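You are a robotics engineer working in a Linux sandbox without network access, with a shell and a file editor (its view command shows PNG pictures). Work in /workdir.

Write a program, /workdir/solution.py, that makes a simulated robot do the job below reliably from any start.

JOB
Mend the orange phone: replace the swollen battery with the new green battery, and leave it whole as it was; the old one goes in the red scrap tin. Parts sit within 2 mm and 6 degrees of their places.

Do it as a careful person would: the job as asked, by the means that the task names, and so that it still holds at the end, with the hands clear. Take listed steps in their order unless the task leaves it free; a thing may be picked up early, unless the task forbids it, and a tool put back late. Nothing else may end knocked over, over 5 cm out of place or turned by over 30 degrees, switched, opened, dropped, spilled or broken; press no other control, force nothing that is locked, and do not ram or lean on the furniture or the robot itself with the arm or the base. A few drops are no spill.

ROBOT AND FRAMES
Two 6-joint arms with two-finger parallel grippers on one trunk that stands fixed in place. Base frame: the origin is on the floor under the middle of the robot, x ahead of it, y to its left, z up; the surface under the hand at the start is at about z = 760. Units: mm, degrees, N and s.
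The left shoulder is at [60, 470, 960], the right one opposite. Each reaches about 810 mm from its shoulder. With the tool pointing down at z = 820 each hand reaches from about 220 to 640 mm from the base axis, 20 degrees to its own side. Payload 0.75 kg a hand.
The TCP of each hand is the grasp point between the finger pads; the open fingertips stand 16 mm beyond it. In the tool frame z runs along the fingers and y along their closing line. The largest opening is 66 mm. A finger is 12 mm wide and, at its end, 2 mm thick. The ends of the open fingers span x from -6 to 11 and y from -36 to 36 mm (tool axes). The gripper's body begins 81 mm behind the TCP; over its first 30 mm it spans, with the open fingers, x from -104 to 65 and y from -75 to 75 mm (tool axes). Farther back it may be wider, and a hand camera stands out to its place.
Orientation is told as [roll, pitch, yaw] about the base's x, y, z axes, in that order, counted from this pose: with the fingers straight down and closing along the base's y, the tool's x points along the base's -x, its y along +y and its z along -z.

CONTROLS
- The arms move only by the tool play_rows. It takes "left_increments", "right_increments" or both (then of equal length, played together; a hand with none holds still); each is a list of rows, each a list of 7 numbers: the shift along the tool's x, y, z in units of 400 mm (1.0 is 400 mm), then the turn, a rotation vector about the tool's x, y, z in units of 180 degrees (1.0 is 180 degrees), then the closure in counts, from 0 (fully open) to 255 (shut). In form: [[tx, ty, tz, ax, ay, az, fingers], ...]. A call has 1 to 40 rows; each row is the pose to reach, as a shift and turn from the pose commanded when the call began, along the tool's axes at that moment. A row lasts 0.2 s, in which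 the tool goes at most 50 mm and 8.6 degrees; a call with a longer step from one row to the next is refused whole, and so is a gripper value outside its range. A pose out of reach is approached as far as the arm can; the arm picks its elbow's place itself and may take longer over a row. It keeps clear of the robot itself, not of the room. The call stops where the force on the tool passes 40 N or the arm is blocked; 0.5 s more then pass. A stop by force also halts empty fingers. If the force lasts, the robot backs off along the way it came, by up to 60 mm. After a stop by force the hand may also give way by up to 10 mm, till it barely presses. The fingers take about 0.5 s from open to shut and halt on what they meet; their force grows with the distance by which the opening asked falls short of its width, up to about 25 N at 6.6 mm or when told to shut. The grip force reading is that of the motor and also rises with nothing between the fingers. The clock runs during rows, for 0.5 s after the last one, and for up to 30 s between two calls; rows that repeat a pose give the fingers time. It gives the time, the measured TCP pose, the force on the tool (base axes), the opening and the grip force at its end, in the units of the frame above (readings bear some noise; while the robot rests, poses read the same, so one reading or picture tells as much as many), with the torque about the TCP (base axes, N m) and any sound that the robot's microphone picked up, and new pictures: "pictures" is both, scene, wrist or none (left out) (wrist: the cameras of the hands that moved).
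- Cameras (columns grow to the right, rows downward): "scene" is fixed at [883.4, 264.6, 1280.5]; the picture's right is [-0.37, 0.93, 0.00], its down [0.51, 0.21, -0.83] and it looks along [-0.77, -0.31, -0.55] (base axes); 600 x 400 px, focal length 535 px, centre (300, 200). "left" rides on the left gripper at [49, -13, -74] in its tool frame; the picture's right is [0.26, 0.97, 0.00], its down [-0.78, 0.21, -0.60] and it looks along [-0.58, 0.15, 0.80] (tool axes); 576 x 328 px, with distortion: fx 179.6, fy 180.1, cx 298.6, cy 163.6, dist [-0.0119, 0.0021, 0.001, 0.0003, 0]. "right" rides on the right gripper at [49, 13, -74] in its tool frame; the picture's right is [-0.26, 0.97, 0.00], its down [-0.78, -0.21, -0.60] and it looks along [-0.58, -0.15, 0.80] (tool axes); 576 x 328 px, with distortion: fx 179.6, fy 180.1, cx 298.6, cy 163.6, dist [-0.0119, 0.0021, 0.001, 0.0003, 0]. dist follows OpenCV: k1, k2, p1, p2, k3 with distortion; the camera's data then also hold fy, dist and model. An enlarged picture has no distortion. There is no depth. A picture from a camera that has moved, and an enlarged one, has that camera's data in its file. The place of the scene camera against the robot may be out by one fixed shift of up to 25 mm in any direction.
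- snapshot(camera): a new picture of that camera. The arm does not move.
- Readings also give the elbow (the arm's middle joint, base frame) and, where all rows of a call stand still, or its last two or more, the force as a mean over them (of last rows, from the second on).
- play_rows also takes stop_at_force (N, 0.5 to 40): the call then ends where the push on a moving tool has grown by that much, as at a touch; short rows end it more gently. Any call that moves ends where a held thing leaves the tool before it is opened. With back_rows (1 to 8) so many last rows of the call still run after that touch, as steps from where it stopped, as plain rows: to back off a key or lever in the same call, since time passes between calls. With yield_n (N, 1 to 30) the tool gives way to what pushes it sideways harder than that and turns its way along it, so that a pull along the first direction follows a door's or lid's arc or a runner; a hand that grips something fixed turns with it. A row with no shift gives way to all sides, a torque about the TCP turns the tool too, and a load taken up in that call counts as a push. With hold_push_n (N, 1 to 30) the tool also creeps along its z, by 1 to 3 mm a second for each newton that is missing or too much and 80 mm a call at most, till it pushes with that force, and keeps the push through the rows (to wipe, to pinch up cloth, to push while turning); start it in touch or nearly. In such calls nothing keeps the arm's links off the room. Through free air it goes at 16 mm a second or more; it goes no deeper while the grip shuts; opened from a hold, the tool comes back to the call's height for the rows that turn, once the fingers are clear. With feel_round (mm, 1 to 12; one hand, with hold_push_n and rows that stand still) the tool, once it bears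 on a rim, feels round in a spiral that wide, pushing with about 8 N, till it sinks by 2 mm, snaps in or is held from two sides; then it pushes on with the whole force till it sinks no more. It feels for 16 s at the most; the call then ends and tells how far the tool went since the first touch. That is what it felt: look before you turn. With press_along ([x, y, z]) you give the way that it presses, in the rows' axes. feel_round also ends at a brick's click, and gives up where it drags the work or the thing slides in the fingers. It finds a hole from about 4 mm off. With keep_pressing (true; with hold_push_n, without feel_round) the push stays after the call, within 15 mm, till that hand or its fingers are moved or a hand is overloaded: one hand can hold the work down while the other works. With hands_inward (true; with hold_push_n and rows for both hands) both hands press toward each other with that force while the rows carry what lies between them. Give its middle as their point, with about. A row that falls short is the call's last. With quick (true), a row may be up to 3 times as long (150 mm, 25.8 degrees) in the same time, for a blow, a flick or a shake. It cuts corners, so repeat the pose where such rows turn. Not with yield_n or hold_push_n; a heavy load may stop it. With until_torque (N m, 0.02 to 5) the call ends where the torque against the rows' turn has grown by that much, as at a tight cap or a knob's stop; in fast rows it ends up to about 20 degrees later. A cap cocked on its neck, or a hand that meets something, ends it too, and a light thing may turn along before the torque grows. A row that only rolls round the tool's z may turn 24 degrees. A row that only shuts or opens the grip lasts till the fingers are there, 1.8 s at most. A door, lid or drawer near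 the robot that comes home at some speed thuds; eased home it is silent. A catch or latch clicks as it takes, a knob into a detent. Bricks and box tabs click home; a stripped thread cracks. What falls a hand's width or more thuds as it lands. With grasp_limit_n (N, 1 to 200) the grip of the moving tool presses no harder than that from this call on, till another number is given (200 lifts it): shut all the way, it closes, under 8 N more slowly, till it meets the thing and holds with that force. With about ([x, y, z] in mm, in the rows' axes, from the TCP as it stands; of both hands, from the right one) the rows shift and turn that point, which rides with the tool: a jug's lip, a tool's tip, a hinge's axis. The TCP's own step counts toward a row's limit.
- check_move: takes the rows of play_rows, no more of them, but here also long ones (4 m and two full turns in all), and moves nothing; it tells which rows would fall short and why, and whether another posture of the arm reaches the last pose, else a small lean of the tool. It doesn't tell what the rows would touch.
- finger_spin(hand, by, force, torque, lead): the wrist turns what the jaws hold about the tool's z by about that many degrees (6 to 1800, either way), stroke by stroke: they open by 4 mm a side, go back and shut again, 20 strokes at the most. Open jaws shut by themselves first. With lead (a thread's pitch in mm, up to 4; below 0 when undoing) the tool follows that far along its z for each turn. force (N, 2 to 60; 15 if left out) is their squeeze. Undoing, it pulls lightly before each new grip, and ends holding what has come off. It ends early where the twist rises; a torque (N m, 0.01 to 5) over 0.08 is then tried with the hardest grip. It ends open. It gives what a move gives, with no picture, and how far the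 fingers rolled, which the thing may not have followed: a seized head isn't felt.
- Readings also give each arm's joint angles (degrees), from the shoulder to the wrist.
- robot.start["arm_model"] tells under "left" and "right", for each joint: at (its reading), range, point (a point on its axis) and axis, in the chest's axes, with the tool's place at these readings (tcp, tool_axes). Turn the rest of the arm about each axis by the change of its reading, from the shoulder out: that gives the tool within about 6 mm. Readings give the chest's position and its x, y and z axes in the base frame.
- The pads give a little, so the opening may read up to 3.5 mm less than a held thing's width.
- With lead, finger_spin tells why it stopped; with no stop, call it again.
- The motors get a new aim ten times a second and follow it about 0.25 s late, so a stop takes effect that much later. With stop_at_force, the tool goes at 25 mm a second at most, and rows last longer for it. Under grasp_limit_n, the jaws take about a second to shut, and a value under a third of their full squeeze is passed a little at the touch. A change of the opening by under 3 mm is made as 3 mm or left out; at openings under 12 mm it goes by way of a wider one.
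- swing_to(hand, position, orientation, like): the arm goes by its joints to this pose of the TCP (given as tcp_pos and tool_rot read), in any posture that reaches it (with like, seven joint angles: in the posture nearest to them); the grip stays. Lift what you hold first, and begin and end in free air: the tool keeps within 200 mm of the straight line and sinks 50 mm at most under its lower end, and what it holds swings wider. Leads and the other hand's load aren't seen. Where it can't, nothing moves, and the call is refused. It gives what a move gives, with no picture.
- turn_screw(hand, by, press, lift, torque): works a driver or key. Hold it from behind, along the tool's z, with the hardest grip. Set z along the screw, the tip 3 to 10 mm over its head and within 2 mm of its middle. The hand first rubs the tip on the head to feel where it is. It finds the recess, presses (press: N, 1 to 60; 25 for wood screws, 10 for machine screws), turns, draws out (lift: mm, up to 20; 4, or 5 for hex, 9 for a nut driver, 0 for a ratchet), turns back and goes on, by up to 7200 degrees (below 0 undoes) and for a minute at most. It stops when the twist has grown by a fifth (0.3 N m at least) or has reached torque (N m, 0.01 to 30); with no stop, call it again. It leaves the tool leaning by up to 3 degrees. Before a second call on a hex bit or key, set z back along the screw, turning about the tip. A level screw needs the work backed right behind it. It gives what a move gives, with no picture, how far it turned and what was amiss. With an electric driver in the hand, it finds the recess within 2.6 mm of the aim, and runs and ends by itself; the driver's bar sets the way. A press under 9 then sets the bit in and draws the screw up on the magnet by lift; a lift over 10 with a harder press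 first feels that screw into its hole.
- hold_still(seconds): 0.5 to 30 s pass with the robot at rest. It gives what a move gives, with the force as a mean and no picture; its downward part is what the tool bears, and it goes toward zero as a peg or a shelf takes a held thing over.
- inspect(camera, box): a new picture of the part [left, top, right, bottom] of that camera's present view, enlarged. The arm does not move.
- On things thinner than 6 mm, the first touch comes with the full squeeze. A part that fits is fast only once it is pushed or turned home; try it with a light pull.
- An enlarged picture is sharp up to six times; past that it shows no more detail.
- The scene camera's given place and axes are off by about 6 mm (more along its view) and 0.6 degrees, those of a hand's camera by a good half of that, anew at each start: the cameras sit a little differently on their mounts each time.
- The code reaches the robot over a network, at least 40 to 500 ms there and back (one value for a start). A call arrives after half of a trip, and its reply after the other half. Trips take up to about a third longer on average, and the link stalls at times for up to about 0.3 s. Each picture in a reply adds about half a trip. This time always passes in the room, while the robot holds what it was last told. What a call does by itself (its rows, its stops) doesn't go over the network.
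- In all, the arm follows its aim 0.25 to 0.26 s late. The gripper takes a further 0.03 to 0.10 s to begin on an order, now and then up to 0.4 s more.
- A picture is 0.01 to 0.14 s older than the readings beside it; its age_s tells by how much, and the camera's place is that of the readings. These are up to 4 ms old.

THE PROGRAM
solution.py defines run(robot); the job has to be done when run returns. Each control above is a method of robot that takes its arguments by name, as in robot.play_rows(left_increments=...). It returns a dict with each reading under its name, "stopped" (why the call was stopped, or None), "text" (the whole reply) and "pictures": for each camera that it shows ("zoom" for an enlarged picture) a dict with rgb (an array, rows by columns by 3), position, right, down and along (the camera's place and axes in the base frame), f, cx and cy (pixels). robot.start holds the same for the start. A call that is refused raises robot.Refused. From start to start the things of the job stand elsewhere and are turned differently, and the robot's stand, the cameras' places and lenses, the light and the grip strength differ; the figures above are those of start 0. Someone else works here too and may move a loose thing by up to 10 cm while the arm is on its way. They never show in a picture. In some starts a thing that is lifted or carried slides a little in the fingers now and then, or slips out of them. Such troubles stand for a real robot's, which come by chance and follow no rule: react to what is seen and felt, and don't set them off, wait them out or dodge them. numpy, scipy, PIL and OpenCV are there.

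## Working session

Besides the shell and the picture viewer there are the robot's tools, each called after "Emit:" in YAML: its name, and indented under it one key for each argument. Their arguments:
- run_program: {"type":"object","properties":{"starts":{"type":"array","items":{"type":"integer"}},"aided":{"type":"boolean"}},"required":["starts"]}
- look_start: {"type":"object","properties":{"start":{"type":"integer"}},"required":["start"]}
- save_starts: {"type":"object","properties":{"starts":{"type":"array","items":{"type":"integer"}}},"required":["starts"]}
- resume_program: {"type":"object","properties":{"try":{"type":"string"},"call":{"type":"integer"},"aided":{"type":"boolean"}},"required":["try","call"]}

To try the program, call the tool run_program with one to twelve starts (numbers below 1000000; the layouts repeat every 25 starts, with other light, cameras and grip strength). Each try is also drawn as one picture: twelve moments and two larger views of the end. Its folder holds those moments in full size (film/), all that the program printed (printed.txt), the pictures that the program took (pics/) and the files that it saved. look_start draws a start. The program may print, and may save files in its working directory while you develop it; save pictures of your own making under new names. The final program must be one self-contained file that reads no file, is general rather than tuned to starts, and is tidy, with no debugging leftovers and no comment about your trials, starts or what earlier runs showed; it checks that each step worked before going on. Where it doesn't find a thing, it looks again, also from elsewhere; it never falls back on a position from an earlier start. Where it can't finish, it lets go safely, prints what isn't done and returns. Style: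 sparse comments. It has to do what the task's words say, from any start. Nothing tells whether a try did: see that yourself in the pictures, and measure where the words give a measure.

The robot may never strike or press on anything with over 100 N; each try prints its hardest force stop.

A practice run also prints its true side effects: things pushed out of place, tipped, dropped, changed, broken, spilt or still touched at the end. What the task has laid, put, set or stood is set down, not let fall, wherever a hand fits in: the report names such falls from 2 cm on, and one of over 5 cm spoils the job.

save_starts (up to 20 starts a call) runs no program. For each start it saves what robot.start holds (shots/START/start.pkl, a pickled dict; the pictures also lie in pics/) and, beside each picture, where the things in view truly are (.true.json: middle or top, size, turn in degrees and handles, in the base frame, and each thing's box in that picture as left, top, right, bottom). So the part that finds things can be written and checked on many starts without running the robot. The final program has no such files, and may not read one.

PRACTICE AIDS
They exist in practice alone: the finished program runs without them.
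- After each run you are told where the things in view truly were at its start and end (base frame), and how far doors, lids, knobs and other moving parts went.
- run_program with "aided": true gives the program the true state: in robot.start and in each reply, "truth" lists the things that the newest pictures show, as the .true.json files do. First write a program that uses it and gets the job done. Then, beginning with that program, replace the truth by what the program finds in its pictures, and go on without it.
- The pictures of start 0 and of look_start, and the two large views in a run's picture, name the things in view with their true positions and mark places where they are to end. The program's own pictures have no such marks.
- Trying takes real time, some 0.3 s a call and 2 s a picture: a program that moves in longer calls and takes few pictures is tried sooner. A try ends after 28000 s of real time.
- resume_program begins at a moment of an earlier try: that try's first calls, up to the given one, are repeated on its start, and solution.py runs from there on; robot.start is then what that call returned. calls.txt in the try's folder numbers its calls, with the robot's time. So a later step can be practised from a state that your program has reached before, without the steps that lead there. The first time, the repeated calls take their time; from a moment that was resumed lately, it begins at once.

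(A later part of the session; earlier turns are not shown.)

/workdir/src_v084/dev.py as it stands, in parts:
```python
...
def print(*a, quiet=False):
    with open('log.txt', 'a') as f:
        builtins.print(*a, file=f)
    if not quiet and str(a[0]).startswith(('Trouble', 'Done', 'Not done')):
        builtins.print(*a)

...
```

Emit:
run_program:
  starts: [224,225,226,227,228,229,230,231,232,233,234,235]

```text
start 224: the program ran to its end; ended at 435 s after 298 calls; force stops 0; side effects: none; picture: runs/086_start224/film.png
truly, at the start (base frame, mm): orange phone middle [350.0, -36.0, 767.0], turned -90.0 degrees; new green battery middle [488.0, 154.0, 779.0], turned -86.0 degrees; orange battery door middle [335.0, -36.0, 772.0], turned -90.0 degrees; red scrap tin top [361.0, 150.0, 764.0], turned -170.0 degrees; red scrap tin middle [361.0, 150.0, 771.0], turned -170.0 degrees; cross-head screwdriver middle [612.0, -30.0, 765.0], turned -2.0 degrees; star screwdriver middle [612.0, -2.0, 765.0], turned 1.0 degrees; cleaning brush middle [620.0, -95.0, 768.0], turned 0.0 degrees; flat screwdriver middle [612.0, 26.0, 765.0], turned 4.0 degrees; battery rest middle [488.0, 154.0, 768.0], turned -86.0 degrees; plastic pry tool middle [610.0, 65.0, 762.0], turned 2.0 degrees; small steel dish middle [650.0, -175.0, 774.0], turned -90.0 degrees; black test lead plug middle [595.0, -374.0, 797.0], turned -90.0 degrees; black test lead middle [660.0, -282.0, 765.0]; loudspeaker middle [720.0, -130.0, 762.0], turned -90.0 degrees
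truly, at the end (base frame, mm): orange phone middle [351.0, -34.0, 767.0], turned -89.0 degrees; new green battery middle [341.0, -35.0, 769.0], turned -90.0 degrees; orange battery door middle [336.0, -35.0, 772.0], turned -89.0 degrees; swollen battery middle [362.0, 151.0, 767.0], turned 100.0 degrees; red scrap tin top [361.0, 150.0, 764.0], turned -170.0 degrees; red scrap tin middle [361.0, 150.0, 771.0], turned -170.0 degrees; black test lead plug middle [595.0, -374.0, 797.0], turned -90.0 degrees; red test lead plug middle [595.0, -406.0, 797.0], turned -90.0 degrees; multimeter dial middle [648.0, -390.0, 794.0], turned to 0.0 degrees (shut 0.0, open 100.0); battery rest middle [488.0, 154.0, 768.0], turned -86.0 degrees; cleaning brush middle [620.0, -95.0, 768.0], turned 0.0 degrees; black test lead middle [660.0, -282.0, 765.0]; multimeter middle [650.0, -390.0, 775.0], turned -90.0 degrees; small steel dish middle [650.0, -175.0, 774.0], turned -90.0 degrees; cross-head screwdriver middle [612.0, -30.0, 765.0], turned -2.0 degrees; black test probe middle [686.0, -324.0, 766.0], turned 0.0 degrees
truly, parts that move: multimeter dial turns from 0 (shut) to 100 (open) degrees: 0 at the start, 0 to 0 on the way, 0 at the end; kitchen scale tare button slides from 0 (shut) to 2 (open) mm: -0 at the start, -0 to -0 on the way, -0 at the end
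Done.

start 225: the program ran to its end; ended at 428 s after 285 calls; force stops 0; side effects: none; picture: runs/086_start225/film.png
truly, at the start (base frame, mm): orange phone middle [422.0, 54.0, 767.0], turned -109.0 degrees; new green battery middle [419.0, -74.0, 779.0], turned -59.0 degrees; orange battery door middle [408.0, 59.0, 772.0], turned -109.0 degrees; red scrap tin top [437.0, 191.0, 764.0], turned -97.0 degrees; red scrap tin middle [437.0, 191.0, 771.0], turned -97.0 degrees; battery rest middle [419.0, -74.0, 768.0], turned -59.0 degrees; scrap tray middle [610.0, 210.0, 775.0], turned -87.0 degrees; scrap circuit board middle [610.0, 211.0, 765.0], turned -87.0 degrees; scrap circuit board middle [607.0, 267.0, 765.0], turned -87.0 degrees; scrap circuit board middle [613.0, 155.0, 765.0], turned -87.0 degrees; flat screwdriver middle [612.0, -74.0, 765.0], turned 4.0 degrees; star screwdriver middle [612.0, -102.0, 765.0], turned 1.0 degrees; cross-head screwdriver middle [612.0, -130.0, 765.0], turned -2.0 degrees; plastic pry tool middle [610.0, -35.0, 762.0], turned 2.0 degrees
truly, at the end (base frame, mm): orange phone middle [424.0, 53.0, 767.0], turned -109.0 degrees; orange battery door middle [410.0, 58.0, 772.0], turned -109.0 degrees; swollen battery middle [437.0, 188.0, 767.0], turned 114.0 degrees; red scrap tin top [437.0, 191.0, 764.0], turned -97.0 degrees; red scrap tin middle [437.0, 191.0, 771.0], turned -97.0 degrees; battery rest middle [419.0, -74.0, 768.0], turned -59.0 degrees; scrap tray middle [610.0, 210.0, 775.0], turned -87.0 degrees; scrap circuit board middle [610.0, 211.0, 765.0], turned -87.0 degrees; scrap circuit board middle [613.0, 155.0, 765.0], turned -87.0 degrees; cleaning brush middle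 [620.0, -195.0, 768.0], turned 0.0 degrees; cross-head screwdriver middle [612.0, -130.0, 765.0], turned -2.0 degrees; black test lead plug middle [595.0, -474.0, 797.0], turned -90.0 degrees; star screwdriver middle [612.0, -102.0, 765.0], turned 1.0 degrees; small steel dish middle [650.0, -275.0, 774.0], turned -90.0 degrees; red test lead plug middle [595.0, -506.0, 797.0], turned -90.0 degrees; flat screwdriver middle [612.0, -74.0, 765.0], turned 4.0 degrees
truly, parts that move: kitchen scale tare button slides from 0 (shut) to 2 (open) mm: -0 at the start, -0 to -0 on the way, -0 at the end; multimeter dial turns from 0 (shut) to 100 (open) degrees: 0 at the start, 0 to 0 on the way, 0 at the end
Trouble: the door lies elsewhere
Done.

start 226: the program ran to its end; ended at 387 s after 296 calls; force stops 0; side effects: none; picture: runs/086_start226/film.png
truly, at the start (base frame, mm): orange phone middle [401.0, 51.0, 767.0], turned -93.0 degrees; new green battery middle [378.0, -91.0, 779.0], turned -107.0 degrees; orange battery door middle [386.0, 52.0, 772.0], turned -93.0 degrees; red scrap tin top [416.0, 177.0, 764.0], turned 42.0 degrees; red scrap tin middle [416.0, 177.0, 771.0], turned 42.0 degrees; battery rest middle [378.0, -91.0, 768.0], turned -107.0 degrees; scrap tray middle [660.0, 210.0, 775.0], turned -87.0 degrees; scrap circuit board middle [660.0, 211.0, 765.0], turned -87.0 degrees; scrap circuit board middle [663.0, 155.0, 765.0], turned -87.0 degrees; scrap circuit board middle [657.0, 267.0, 765.0], turned -87.0 degrees; cross-head screwdriver middle [662.0, -130.0, 765.0], turned -2.0 degrees; star screwdriver middle [662.0, -102.0, 765.0], turned 1.0 degrees; flat screwdriver middle [662.0, -74.0, 765.0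], turned 4.0 degrees; cleaning brush middle [670.0, -195.0, 768.0], turned 0.0 degrees; plastic pry tool middle [660.0, -35.0, 762.0], turned 2.0 degrees
truly, at the end (base frame, mm): orange phone middle [403.0, 51.0, 767.0], turned -94.0 degrees; orange battery door middle [388.0, 52.0, 772.0], turned -93.0 degrees; swollen battery middle [415.0, 177.0, 767.0], turned 102.0 degrees; red scrap tin top [416.0, 177.0, 764.0], turned 42.0 degrees; red scrap tin middle [416.0, 177.0, 771.0], turned 42.0 degrees; battery rest middle [378.0, -91.0, 768.0], turned -107.0 degrees; scrap tray middle [660.0, 210.0, 775.0], turned -87.0 degrees; scrap circuit board middle [660.0, 211.0, 765.0], turned -87.0 degrees; cleaning brush middle [670.0, -195.0, 768.0], turned 0.0 degrees; scrap circuit board middle [663.0, 155.0, 765.0], turned -87.0 degrees; cross-head screwdriver middle [662.0, -130.0, 765.0], turned -2.0 degrees; star screwdriver middle [662.0, -102.0, 765.0], turned 1.0 degrees
truly, parts that move: kitchen scale tare button slides from 0 (shut) to 2 (open) mm: -0 at the start, -0 to -0 on the way, -0 at the end
Done.

start 227: the program ran to its end; ended at 419 s after 294 calls; force stops 0; side effects: none; picture: runs/086_start227/film.png
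truly, at the start (base frame, mm): orange phone middle [379.0, 154.0, 767.0], turned -57.0 degrees; new green battery middle [327.0, 46.0, 779.0], turned -109.0 degrees; orange battery door middle [367.0, 146.0, 772.0], turned -57.0 degrees; red scrap tin top [391.0, 320.0, 764.0], turned -116.0 degrees; battery rest middle [327.0, 46.0, 768.0], turned -109.0 degrees; red scrap tin middle [391.0, 320.0, 771.0], turned -116.0 degrees; flat screwdriver middle [612.0, 26.0, 765.0], turned 4.0 degrees; star screwdriver middle [612.0, -2.0, 765.0], turned 1.0 degrees; cross-head screwdriver middle [612.0, -30.0, 765.0], turned -2.0 degrees; plastic pry tool middle [610.0, 65.0, 762.0], turned 2.0 degrees; cleaning brush middle [620.0, -95.0, 768.0], turned 0.0 degrees; scrap tray middle [610.0, 310.0, 775.0], turned -87.0 degrees; scrap circuit board middle [610.0, 311.0, 765.0], turned -87.0 degrees; scrap circuit board middle [607.0, 367.0, 765.0], turned -87.0 degrees; scrap circuit board middle [613.0, 255.0, 765.0], turned -87.0 degrees; small steel dish middle [650.0, -175.0, 774.0], turned -90.0 degrees
truly, at the end (base frame, mm): orange phone middle [383.0, 149.0, 767.0], turned -57.0 degrees; orange battery door middle [369.0, 141.0, 771.0], turned -58.0 degrees; swollen battery middle [393.0, 320.0, 767.0], turned 95.0 degrees; red scrap tin top [391.0, 320.0, 764.0], turned -116.0 degrees; red scrap tin middle [391.0, 320.0, 771.0], turned -116.0 degrees; battery rest middle [327.0, 46.0, 768.0], turned -109.0 degrees; red test lead plug middle [595.0, -406.0, 797.0], turned -90.0 degrees; scrap tray middle [610.0, 310.0, 775.0], turned -87.0 degrees; scrap circuit board middle [610.0, 311.0, 765.0], turned -87.0 degrees; scrap circuit board middle [613.0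, 255.0, 765.0], turned -87.0 degrees; scrap circuit board middle [607.0, 367.0, 765.0], turned -87.0 degrees; multimeter dial middle [648.0, -390.0, 794.0], turned to 0.0 degrees (shut 0.0, open 100.0); cleaning brush middle [620.0, -95.0, 768.0], turned 0.0 degrees; black test lead middle [660.0, -282.0, 765.0]; small steel dish middle [650.0, -175.0, 774.0], turned -90.0 degrees; multimeter middle [650.0, -390.0, 775.0], turned -90.0 degrees
truly, parts that move: multimeter dial turns from 0 (shut) to 100 (open) degrees: 0 at the start, 0 to 0 on the way, 0 at the end
Done.

start 228: the program ran to its end; ended at 352 s after 303 calls; force stops 0; side effects: none; picture: runs/086_start228/film.png
truly, at the start (base frame, mm): orange phone middle [378.0, -152.0, 767.0], turned -83.0 degrees; new green battery middle [411.0, -50.0, 779.0], turned -74.0 degrees; orange battery door middle [363.0, -154.0, 772.0], turned -83.0 degrees; red scrap tin top [451.0, 126.0, 764.0], turned -44.0 degrees; red scrap tin middle [451.0, 126.0, 771.0], turned -44.0 degrees; battery rest middle [411.0, -50.0, 768.0], turned -74.0 degrees; scrap circuit board middle [663.0, 155.0, 765.0], turned -87.0 degrees; scrap tray middle [660.0, 210.0, 775.0], turned -87.0 degrees; cross-head screwdriver middle [662.0, -130.0, 765.0], turned -2.0 degrees; scrap circuit board middle [660.0, 211.0, 765.0], turned -87.0 degrees; flat screwdriver middle [662.0, -74.0, 765.0], turned 4.0 degrees; plastic pry tool middle [660.0, -35.0, 762.0], turned 2.0 degrees; cleaning brush middle [670.0, -195.0, 768.0], turned 0.0 degrees; star screwdriver middle [662.0, -102.0, 765.0], turned 1.0 degrees; scrap circuit board middle [657.0, 267.0, 765.0], turned -87.0 degrees
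truly, at the end (base frame, mm): orange phone middle [380.0, -151.0, 767.0], turned -83.0 degrees; new green battery middle [370.0, -152.0, 769.0], turned -83.0 degrees; orange battery door middle [364.0, -153.0, 772.0], turned -83.0 degrees; swollen battery middle [452.0, 126.0, 767.0], turned 137.0 degrees; red scrap tin top [451.0, 126.0, 764.0], turned -44.0 degrees; red scrap tin middle [451.0, 126.0, 771.0], turned -44.0 degrees; battery rest middle [411.0, -50.0, 768.0], turned -74.0 degrees; cleaning brush middle [670.0, -195.0, 768.0], turned 0.0 degrees; scrap tray middle [660.0, 210.0, 775.0], turned -87.0 degrees; cross-head screwdriver middle [662.0, -130.0, 765.0], turned -2.0 degrees; star screwdriver middle [662.0, -102.0, 765.0], turned 1.0 degrees; red test lead plug middle [645.0, -506.0, 797.0], turned -90.0 degrees; flat screwdriver middle [662.0, -74.0, 765.0], turned 4.0 degrees; small steel dish middle [700.0, -275.0, 774.0], turned -90.0 degrees
truly, parts that move: multimeter dial turns from 0 (shut) to 100 (open) degrees: 0 at the start, 0 to 0 on the way, 0 at the end
Done.

start 229: the program ran to its end; ended at 403 s after 290 calls; force stops 0; side effects: none; picture: runs/086_start229/film.png
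truly, at the start (base frame, mm): orange phone middle [425.0, 42.0, 767.0], turned -72.0 degrees; new green battery middle [408.0, -69.0, 779.0], turned -75.0 degrees; orange battery door middle [410.0, 37.0, 772.0], turned -72.0 degrees; red scrap tin top [464.0, 205.0, 764.0], turned -100.0 degrees; battery rest middle [408.0, -69.0, 768.0], turned -75.0 degrees; star screwdriver middle [612.0, -102.0, 765.0], turned 1.0 degrees; flat screwdriver middle [612.0, -74.0, 765.0], turned 4.0 degrees; cross-head screwdriver middle [612.0, -130.0, 765.0], turned -2.0 degrees; red scrap tin middle [464.0, 205.0, 771.0], turned -100.0 degrees; plastic pry tool middle [610.0, -35.0, 762.0], turned 2.0 degrees; cleaning brush middle [620.0, -195.0, 768.0], turned 0.0 degrees; small steel dish middle [650.0, -275.0, 774.0], turned -90.0 degrees; scrap tray middle [610.0, 210.0, 775.0], turned -87.0 degrees; scrap circuit board middle [613.0, 155.0, 765.0], turned -87.0 degrees; scrap circuit board middle [610.0, 211.0, 765.0], turned -87.0 degrees; scrap circuit board middle [607.0, 267.0, 765.0], turned -87.0 degrees
truly, at the end (base frame, mm): orange phone middle [428.0, 40.0, 767.0], turned -72.0 degrees; orange battery door middle [414.0, 36.0, 771.0], turned -71.0 degrees; swollen battery middle [467.0, 204.0, 767.0], turned 110.0 degrees; red scrap tin top [464.0, 205.0, 764.0], turned -100.0 degrees; red scrap tin middle [464.0, 205.0, 771.0], turned -100.0 degrees; battery rest middle [408.0, -69.0, 768.0], turned -75.0 degrees; scrap tray middle [610.0, 210.0, 775.0], turned -87.0 degrees; scrap circuit board middle [607.0, 267.0, 765.0], turned -87.0 degrees; scrap circuit board middle [610.0, 211.0, 765.0], turned -87.0 degrees; cross-head screwdriver middle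 [612.0, -130.0, 765.0], turned -2.0 degrees; cleaning brush middle [620.0, -195.0, 768.0], turned 0.0 degrees; star screwdriver middle [612.0, -102.0, 765.0], turned 1.0 degrees; scrap circuit board middle [613.0, 155.0, 765.0], turned -87.0 degrees; flat screwdriver middle [612.0, -74.0, 765.0], turned 4.0 degrees; small steel dish middle [650.0, -275.0, 774.0], turned -90.0 degrees; black test lead middle [660.0, -382.0, 765.0]
truly, parts that move: kitchen scale tare button slides from 0 (shut) to 2 (open) mm: -0 at the start, -0 to -0 on the way, -0 at the end
Done.

start 230: the program ran to its end; ended at 419 s after 287 calls; force stops 0; side effects: none; picture: runs/086_start230/film.png
truly, at the start (base frame, mm): orange phone middle [435.0, 28.0, 767.0], turned -78.0 degrees; new green battery middle [402.0, -73.0, 779.0], turned -110.0 degrees; orange battery door middle [420.0, 25.0, 772.0], turned -78.0 degrees; red scrap tin top [409.0, 132.0, 764.0], turned 7.0 degrees; battery rest middle [402.0, -73.0, 768.0], turned -110.0 degrees; red scrap tin middle [409.0, 132.0, 771.0], turned 7.0 degrees; star screwdriver middle [612.0, -102.0, 765.0], turned 1.0 degrees; flat screwdriver middle [612.0, -74.0, 765.0], turned 4.0 degrees; cross-head screwdriver middle [612.0, -130.0, 765.0], turned -2.0 degrees; plastic pry tool middle [610.0, -35.0, 762.0], turned 2.0 degrees; cleaning brush middle [620.0, -195.0, 768.0], turned 0.0 degrees; scrap circuit board middle [613.0, 155.0, 765.0], turned -87.0 degrees; scrap tray middle [610.0, 210.0, 775.0], turned -87.0 degrees; scrap circuit board middle [610.0, 211.0, 765.0], turned -87.0 degrees; scrap circuit board middle [607.0, 267.0, 765.0], turned -87.0 degrees; small steel dish middle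 [650.0, -275.0, 774.0], turned -90.0 degrees
truly, at the end (base frame, mm): orange phone middle [437.0, 26.0, 767.0], turned -78.0 degrees; orange battery door middle [422.0, 23.0, 772.0], turned -78.0 degrees; swollen battery middle [413.0, 130.0, 767.0], turned 98.0 degrees; red scrap tin top [409.0, 132.0, 764.0], turned 7.0 degrees; red scrap tin middle [409.0, 132.0, 771.0], turned 7.0 degrees; battery rest middle [402.0, -73.0, 768.0], turned -110.0 degrees; scrap circuit board middle [607.0, 267.0, 765.0], turned -87.0 degrees; scrap tray middle [610.0, 210.0, 775.0], turned -87.0 degrees; scrap circuit board middle [610.0, 211.0, 765.0], turned -87.0 degrees; cleaning brush middle [620.0, -195.0, 768.0], turned 0.0 degrees; cross-head screwdriver middle [612.0, -130.0, 765.0], turned -2.0 degrees; scrap circuit board middle [613.0, 155.0, 765.0], turned -87.0 degrees; black test lead plug middle [595.0, -474.0, 797.0], turned -90.0 degrees; star screwdriver middle [612.0, -102.0, 765.0], turned 1.0 degrees; small steel dish middle [650.0, -275.0, 774.0], turned -90.0 degrees; red test lead plug middle [595.0, -506.0, 797.0], turned -90.0 degrees
truly, parts that move: kitchen scale tare button slides from 0 (shut) to 2 (open) mm: -0 at the start, -0 to -0 on the way, -0 at the end
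Done.

start 231: the program ran to its end; ended at 436 s after 279 calls; force stops 0; side effects: none; picture: runs/086_start231/film.png
truly, at the start (base frame, mm): orange phone middle [345.0, 34.0, 767.0], turned -99.0 degrees; new green battery middle [451.0, -84.0, 779.0], turned -80.0 degrees; orange battery door middle [330.0, 36.0, 772.0], turned -99.0 degrees; red scrap tin top [417.0, 211.0, 764.0], turned 151.0 degrees; battery rest middle [451.0, -84.0, 768.0], turned -80.0 degrees; red scrap tin middle [417.0, 211.0, 771.0], turned 151.0 degrees; star screwdriver middle [612.0, -102.0, 765.0], turned 1.0 degrees; cross-head screwdriver middle [612.0, -130.0, 765.0], turned -2.0 degrees; flat screwdriver middle [612.0, -74.0, 765.0], turned 4.0 degrees; cleaning brush middle [620.0, -195.0, 768.0], turned 0.0 degrees; plastic pry tool middle [610.0, -35.0, 762.0], turned 2.0 degrees; scrap tray middle [610.0, 210.0, 775.0], turned -87.0 degrees; scrap circuit board middle [607.0, 267.0, 765.0], turned -87.0 degrees; scrap circuit board middle [610.0, 211.0, 765.0], turned -87.0 degrees; scrap circuit board middle [613.0, 155.0, 765.0], turned -87.0 degrees; small steel dish middle [650.0, -275.0, 774.0], turned -90.0 degrees
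truly, at the end (base frame, mm): orange phone middle [348.0, 34.0, 767.0], turned -100.0 degrees; orange battery door middle [333.0, 37.0, 772.0], turned -100.0 degrees; swollen battery middle [420.0, 210.0, 767.0], turned 91.0 degrees; red scrap tin top [417.0, 211.0, 764.0], turned 151.0 degrees; red scrap tin middle [417.0, 211.0, 771.0], turned 151.0 degrees; battery rest middle [451.0, -84.0, 768.0], turned -80.0 degrees; scrap circuit board middle [607.0, 267.0, 765.0], turned -87.0 degrees; scrap tray middle [610.0, 210.0, 775.0], turned -87.0 degrees; cleaning brush middle [620.0, -195.0, 768.0], turned 0.0 degrees; cross-head screwdriver middle [612.0, -130.0, 765.0], turned -2.0 degrees; black test lead plug middle [595.0, -474.0, 797.0], turned -90.0 degrees; scrap circuit board middle [613.0, 155.0, 765.0], turned -87.0 degrees; star screwdriver middle [612.0, -102.0, 765.0], turned 1.0 degrees; small steel dish middle [650.0, -275.0, 774.0], turned -90.0 degrees; red test lead plug middle [595.0, -506.0, 797.0], turned -90.0 degrees; flat screwdriver middle [612.0, -74.0, 765.0], turned 4.0 degrees
truly, parts that move: multimeter dial turns from 0 (shut) to 100 (open) degrees: 0 at the start, 0 to 0 on the way, 0 at the end
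Done.

start 232: the program ran to its end; ended at 328 s after 269 calls; force stops 0; side effects: none; picture: runs/086_start232/film.png
truly, at the start (base frame, mm): orange phone middle [330.0, 47.0, 767.0], turned -75.0 degrees; new green battery middle [466.0, -98.0, 779.0], turned -114.0 degrees; orange battery door middle [315.0, 43.0, 772.0], turned -75.0 degrees; red scrap tin top [469.0, 219.0, 764.0], turned -84.0 degrees; battery rest middle [466.0, -98.0, 768.0], turned -114.0 degrees; red scrap tin middle [469.0, 219.0, 771.0], turned -84.0 degrees; cross-head screwdriver middle [612.0, -130.0, 765.0], turned -2.0 degrees; star screwdriver middle [612.0, -102.0, 765.0], turned 1.0 degrees; flat screwdriver middle [612.0, -74.0, 765.0], turned 4.0 degrees; cleaning brush middle [620.0, -195.0, 768.0], turned 0.0 degrees; scrap tray middle [610.0, 210.0, 775.0], turned -87.0 degrees; plastic pry tool middle [610.0, -35.0, 762.0], turned 2.0 degrees; scrap circuit board middle [610.0, 211.0, 765.0], turned -87.0 degrees; scrap circuit board middle [607.0, 267.0, 765.0], turned -87.0 degrees; scrap circuit board middle [613.0, 155.0, 765.0], turned -87.0 degrees; small steel dish middle [650.0, -275.0, 774.0], turned -90.0 degrees
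truly, at the end (base frame, mm): orange phone middle [331.0, 46.0, 767.0], turned -75.0 degrees; orange battery door middle [316.0, 42.0, 772.0], turned -75.0 degrees; swollen battery middle [470.0, 218.0, 767.0], turned 127.0 degrees; red scrap tin top [469.0, 219.0, 764.0], turned -84.0 degrees; red scrap tin middle [469.0, 219.0, 771.0], turned -84.0 degrees; scrap tray middle [610.0, 210.0, 775.0], turned -87.0 degrees; scrap circuit board middle [610.0, 211.0, 765.0], turned -87.0 degrees; scrap circuit board middle [607.0, 267.0, 765.0], turned -87.0 degrees; scrap circuit board middle [613.0, 155.0, 765.0], turned -87.0 degrees; battery rest middle [466.0, -98.0, 768.0], turned -114.0 degrees; plastic pry tool middle [610.0, -35.0, 762.0], turned 2.0 degrees; kitchen scale tare button middle [764.0, 145.0, 779.0], slid to -0.0 (shut 0.0, open 2.0); cleaning brush middle [620.0, -195.0, 768.0], turned 0.0 degrees; cross-head screwdriver middle [612.0, -130.0, 765.0], turned -2.0 degrees; flat screwdriver middle [612.0, -74.0, 765.0], turned 4.0 degrees; black test lead plug middle [595.0, -474.0, 797.0], turned -90.0 degrees
truly, parts that move: kitchen scale tare button slides from 0 (shut) to 2 (open) mm: -0 at the start, -0 to -0 on the way, -0 at the end
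Done.

start 233: the program ran to its end; ended at 338 s after 291 calls; force stops 0; side effects: none; picture: runs/086_start233/film.png
truly, at the start (base frame, mm): orange phone middle [361.0, 53.0, 767.0], turned -81.0 degrees; new green battery middle [440.0, -50.0, 779.0], turned -65.0 degrees; orange battery door middle [346.0, 50.0, 772.0], turned -81.0 degrees; red scrap tin top [385.0, 192.0, 764.0], turned -94.0 degrees; battery rest middle [440.0, -50.0, 768.0], turned -65.0 degrees; red scrap tin middle [385.0, 192.0, 771.0], turned -94.0 degrees; flat screwdriver middle [612.0, -74.0, 765.0], turned 4.0 degrees; star screwdriver middle [612.0, -102.0, 765.0], turned 1.0 degrees; cross-head screwdriver middle [612.0, -130.0, 765.0], turned -2.0 degrees; scrap tray middle [610.0, 210.0, 775.0], turned -87.0 degrees; scrap circuit board middle [610.0, 211.0, 765.0], turned -87.0 degrees; scrap circuit board middle [607.0, 267.0, 765.0], turned -87.0 degrees; plastic pry tool middle [610.0, -35.0, 762.0], turned 2.0 degrees; scrap circuit board middle [613.0, 155.0, 765.0], turned -87.0 degrees; cleaning brush middle [620.0, -195.0, 768.0], turned 0.0 degrees; small steel dish middle [650.0, -275.0, 774.0], turned -90.0 degrees
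truly, at the end (base frame, mm): orange phone middle [361.0, 50.0, 767.0], turned -82.0 degrees; orange battery door middle [346.0, 48.0, 772.0], turned -82.0 degrees; swollen battery middle [387.0, 194.0, 767.0], turned 87.0 degrees; red scrap tin top [385.0, 193.0, 764.0], turned -93.0 degrees; red scrap tin middle [385.0, 193.0, 771.0], turned -93.0 degrees; battery rest middle [440.0, -50.0, 768.0], turned -65.0 degrees; scrap circuit board middle [607.0, 267.0, 765.0], turned -87.0 degrees; scrap tray middle [610.0, 210.0, 775.0], turned -87.0 degrees; scrap circuit board middle [610.0, 211.0, 765.0], turned -87.0 degrees; scrap circuit board middle [613.0, 155.0, 765.0], turned -87.0 degrees; cleaning brush middle [620.0, -195.0, 768.0], turned 0.0 degrees; cross-head screwdriver middle [612.0, -130.0, 765.0], turned -2.0 degrees; black test lead plug middle [595.0, -474.0, 797.0], turned -90.0 degrees; star screwdriver middle [612.0, -102.0, 765.0], turned 1.0 degrees; small steel dish middle [650.0, -275.0, 774.0], turned -90.0 degrees; flat screwdriver middle [612.0, -74.0, 765.0], turned 4.0 degrees
truly, parts that move: kitchen scale tare button slides from 0 (shut) to 2 (open) mm: -0 at the start, -0 to -0 on the way, -0 at the end
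Done.

start 234: the program ran to its end; ended at 392 s after 282 calls; force stops 0; side effects: none; picture: runs/086_start234/film.png
truly, at the start (base frame, mm): orange phone middle [381.0, 163.0, 767.0], turned -66.0 degrees; new green battery middle [343.0, 48.0, 779.0], turned -62.0 degrees; orange battery door middle [367.0, 157.0, 772.0], turned -66.0 degrees; red scrap tin top [400.0, 299.0, 764.0], turned -75.0 degrees; battery rest middle [343.0, 48.0, 768.0], turned -62.0 degrees; flat screwdriver middle [562.0, -24.0, 765.0], turned 4.0 degrees; star screwdriver middle [562.0, -52.0, 765.0], turned 1.0 degrees; cross-head screwdriver middle [562.0, -80.0, 765.0], turned -2.0 degrees; red scrap tin middle [400.0, 299.0, 771.0], turned -75.0 degrees; plastic pry tool middle [560.0, 15.0, 762.0], turned 2.0 degrees; cleaning brush middle [570.0, -145.0, 768.0], turned 0.0 degrees; scrap circuit board middle [563.0, 205.0, 765.0], turned -87.0 degrees; scrap circuit board middle [557.0, 317.0, 765.0], turned -87.0 degrees; scrap tray middle [560.0, 260.0, 775.0], turned -87.0 degrees; scrap circuit board middle [560.0, 261.0, 765.0], turned -87.0 degrees; small steel dish middle [600.0, -225.0, 774.0], turned -90.0 degrees
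truly, at the end (base frame, mm): orange phone middle [381.0, 165.0, 767.0], turned -65.0 degrees; orange battery door middle [367.0, 158.0, 772.0], turned -66.0 degrees; swollen battery middle [401.0, 301.0, 767.0], turned 105.0 degrees; red scrap tin middle [400.0, 299.0, 771.0], turned -75.0 degrees; scrap tray middle [560.0, 260.0, 775.0], turned -87.0 degrees; scrap circuit board middle [557.0, 317.0, 765.0], turned -87.0 degrees; scrap circuit board middle [560.0, 261.0, 765.0], turned -87.0 degrees; scrap circuit board middle [563.0, 205.0, 765.0], turned -87.0 degrees; battery rest middle [343.0, 48.0, 768.0], turned -62.0 degrees; black test lead plug middle [545.0, -424.0, 797.0], turned -90.0 degrees; kitchen scale tare button middle [714.0, 195.0, 779.0], slid to -0.0 (shut 0.0, open 2.0); red test lead plug middle [545.0, -456.0, 797.0], turned -90.0 degrees; cleaning brush middle [570.0, -145.0, 768.0], turned 0.0 degrees; plastic pry tool middle [560.0, 15.0, 762.0], turned 2.0 degrees; small steel dish middle [600.0, -225.0, 774.0], turned -90.0 degrees; black test lead middle [610.0, -332.0, 765.0]
truly, parts that move: kitchen scale tare button slides from 0 (shut) to 2 (open) mm: -0 at the start, -0 to -0 on the way, -0 at the end
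Done.

start 235: the program ran to its end; ended at 374 s after 293 calls; force stops 0; side effects: none; picture: runs/086_start235/film.png
truly, at the start (base frame, mm): orange phone middle [422.0, 70.0, 767.0], turned -136.0 degrees; new green battery middle [393.0, -68.0, 779.0], turned -70.0 degrees; orange battery door middle [411.0, 81.0, 772.0], turned -136.0 degrees; red scrap tin top [433.0, 219.0, 764.0], turned -81.0 degrees; battery rest middle [393.0, -68.0, 768.0], turned -70.0 degrees; red scrap tin middle [433.0, 219.0, 771.0], turned -81.0 degrees; flat screwdriver middle [612.0, -74.0, 765.0], turned 4.0 degrees; star screwdriver middle [612.0, -102.0, 765.0], turned 1.0 degrees; cross-head screwdriver middle [612.0, -130.0, 765.0], turned -2.0 degrees; plastic pry tool middle [610.0, -35.0, 762.0], turned 2.0 degrees; scrap tray middle [610.0, 210.0, 775.0], turned -87.0 degrees; scrap circuit board middle [610.0, 211.0, 765.0], turned -87.0 degrees; scrap circuit board middle [607.0, 267.0, 765.0], turned -87.0 degrees; scrap circuit board middle [613.0, 155.0, 765.0], turned -87.0 degrees; cleaning brush middle [620.0, -195.0, 768.0], turned 0.0 degrees; small steel dish middle [650.0, -275.0, 774.0], turned -90.0 degrees
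truly, at the end (base frame, mm): orange phone middle [422.0, 68.0, 767.0], turned -136.0 degrees; orange battery door middle [412.0, 79.0, 772.0], turned -136.0 degrees; swollen battery middle [438.0, 218.0, 767.0], turned 100.0 degrees; red scrap tin top [433.0, 219.0, 764.0], turned -81.0 degrees; red scrap tin middle [433.0, 219.0, 771.0], turned -81.0 degrees; battery rest middle [393.0, -68.0, 768.0], turned -70.0 degrees; scrap tray middle [610.0, 210.0, 775.0], turned -87.0 degrees; scrap circuit board middle [610.0, 211.0, 765.0], turned -87.0 degrees; scrap circuit board middle [607.0, 267.0, 765.0], turned -87.0 degrees; scrap circuit board middle [613.0, 155.0, 765.0], turned -87.0 degrees; cleaning brush middle [620.0, -195.0, 768.0], turned 0.0 degrees; cross-head screwdriver middle [612.0, -130.0, 765.0], turned -2.0 degrees; black test lead plug middle [595.0, -474.0, 797.0], turned -90.0 degrees; star screwdriver middle [612.0, -102.0, 765.0], turned 1.0 degrees; small steel dish middle [650.0, -275.0, 774.0], turned -90.0 degrees; flat screwdriver middle [612.0, -74.0, 765.0], turned 4.0 degrees
truly, parts that move: kitchen scale tare button slides from 0 (shut) to 2 (open) mm: -0 at the start, -0 to -0 on the way, -0 at the end; multimeter dial turns from 0 (shut) to 100 (open) degrees: 0 at the start, 0 to 0 on the way, 0 at the end
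Done.
```

```bash
cd /workdir && python3 - <<'E'
import numpy as np
R={224:((350,-36),(351,-34,-89),(336,-35,-89)),225:((422,54),(424,53,-109),(410,58,-109)),226:((401,51),(403,51,-94),(388,52,-93)),
227:((379,154),(383,149,-57),(369,141,-58)),228:((378,-152),(380,-151,-83),(364,-153,-83)),229:((425,42),(428,40,-72),(414,36,-71)),
230:((435,28),(437,26,-78),(422,23,-78)),231:((345,34),(348,34,-100),(333,37,-100)),232:((330,47),(331,46,-75),(316,42,-75)),
233:((361,53),(361,50,-82),(346,48,-82)),234:((381,163),(381,165,-65),(367,158,-66)),235:((422,70),(422,68,-136),(412,79,-136))}
for k,(h,p,d) in R.items():
    a=np.radians(p[2]+90); u=np.array([np.cos(a),np.sin(a)]); v=np.array([-u[1],u[0]])
    e=np.subtract(d[:2],p[:2])
    print(k,'door off',round(e@u+15.1,1),round(e@v,1),d[2]-p[2],'phone moved',round(np.hypot(*np.subtract(p[:2],h)),1))
E
ls runs/086_start227 runs/086_start227/pics | head -20; ls runs/086_start227/pics | wc -l; tail -5 runs/086_start227/calls.txt; grep -c . runs/086_start227/calls.txt; grep -a -i "snap\b\|heard" runs/086_start227/calls.txt | head
```

```text
224 door off 0.1 -0.7 0 phone moved 2.2
225 door off 0.2 0.2 0 phone moved 2.2
226 door off 0.1 -0.0 1 phone moved 2.0
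227 door off -1.0 0.9 -1 phone moved 6.4
228 door off -1.0 -0.0 0 phone moved 2.2
229 door off 0.5 0.5 1 phone moved 3.6
230 door off -0.2 0.2 0 phone moved 2.8
231 door off -0.2 0.3 0 phone moved 3.0
232 door off -0.4 0.0 0 phone moved 1.4
233 door off -0.0 0.1 0 phone moved 3.0
234 door off -0.5 -0.4 -1 phone moved 2.0
235 door off 0.2 0.4 0 phone moved 2.0
runs/086_start227:
calls.txt
film
film.png
pics
printed.txt
solution.py

runs/086_start227/pics:
000_left.json
000_left.png
000_right.json
000_right.png
000_scene.json
000_scene.png
005_zoom.json
005_zoom.png
009_zoom.json
009_zoom.png
012_scene.json
168
290 412.5 s play_rows
291 414.1 s play_rows
292 414.4 s snapshot
293 415.2 s inspect
294 418.7 s play_rows
294
```

View /workdir/runs/086_start227/film.png

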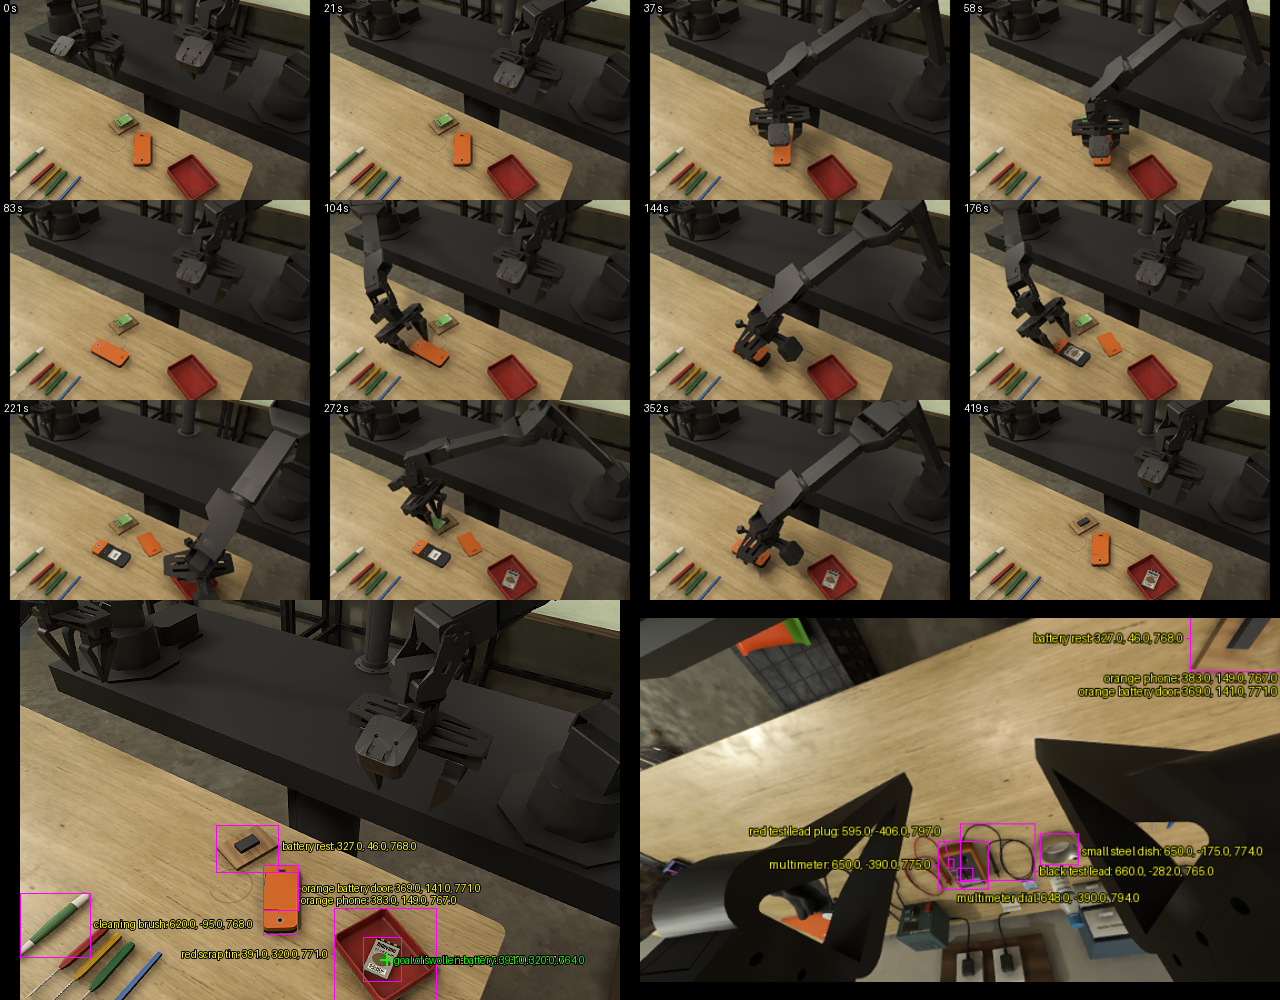

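```bash
cd /workdir && cat > /tmp/ends.py <<'E'
import glob,sys,cv2,numpy as np
tiles=[]
for d in sorted(glob.glob(f'runs/{sys.argv[1]}_*')):
    P=sorted(glob.glob(d+'/pics/*.png'))
    before=[a for a,b in zip(P,P[1:]) if 'zoom' in a and 'scene' in b]
    def green(p):
        im=cv2.imread(p).astype(int); return (im[...,1]-im[...,2]>15).mean()
    g=[p for p in before if green(p)>0.01]
    for p in (g[-1] if g else before[-1],[p for p in P if 'zoom' in p][-1]):
        im=cv2.resize(cv2.imread(p),(384,219),interpolation=cv2.INTER_AREA)
        cv2.putText(im,d.split('start')[1]+' #'+p.split('/')[-1][:3],(4,16),0,0.55,(255,255,0),2)
        tiles.append(im)
while len(tiles)%4: tiles.append(tiles[0]*0)
cv2.imwrite('pics/ends.png',np.vstack([np.hstack(tiles[i:i+4]) for i in range(0,len(tiles),4)]))
E
python3 /tmp/ends.py 086
```

```text
(no output)
```

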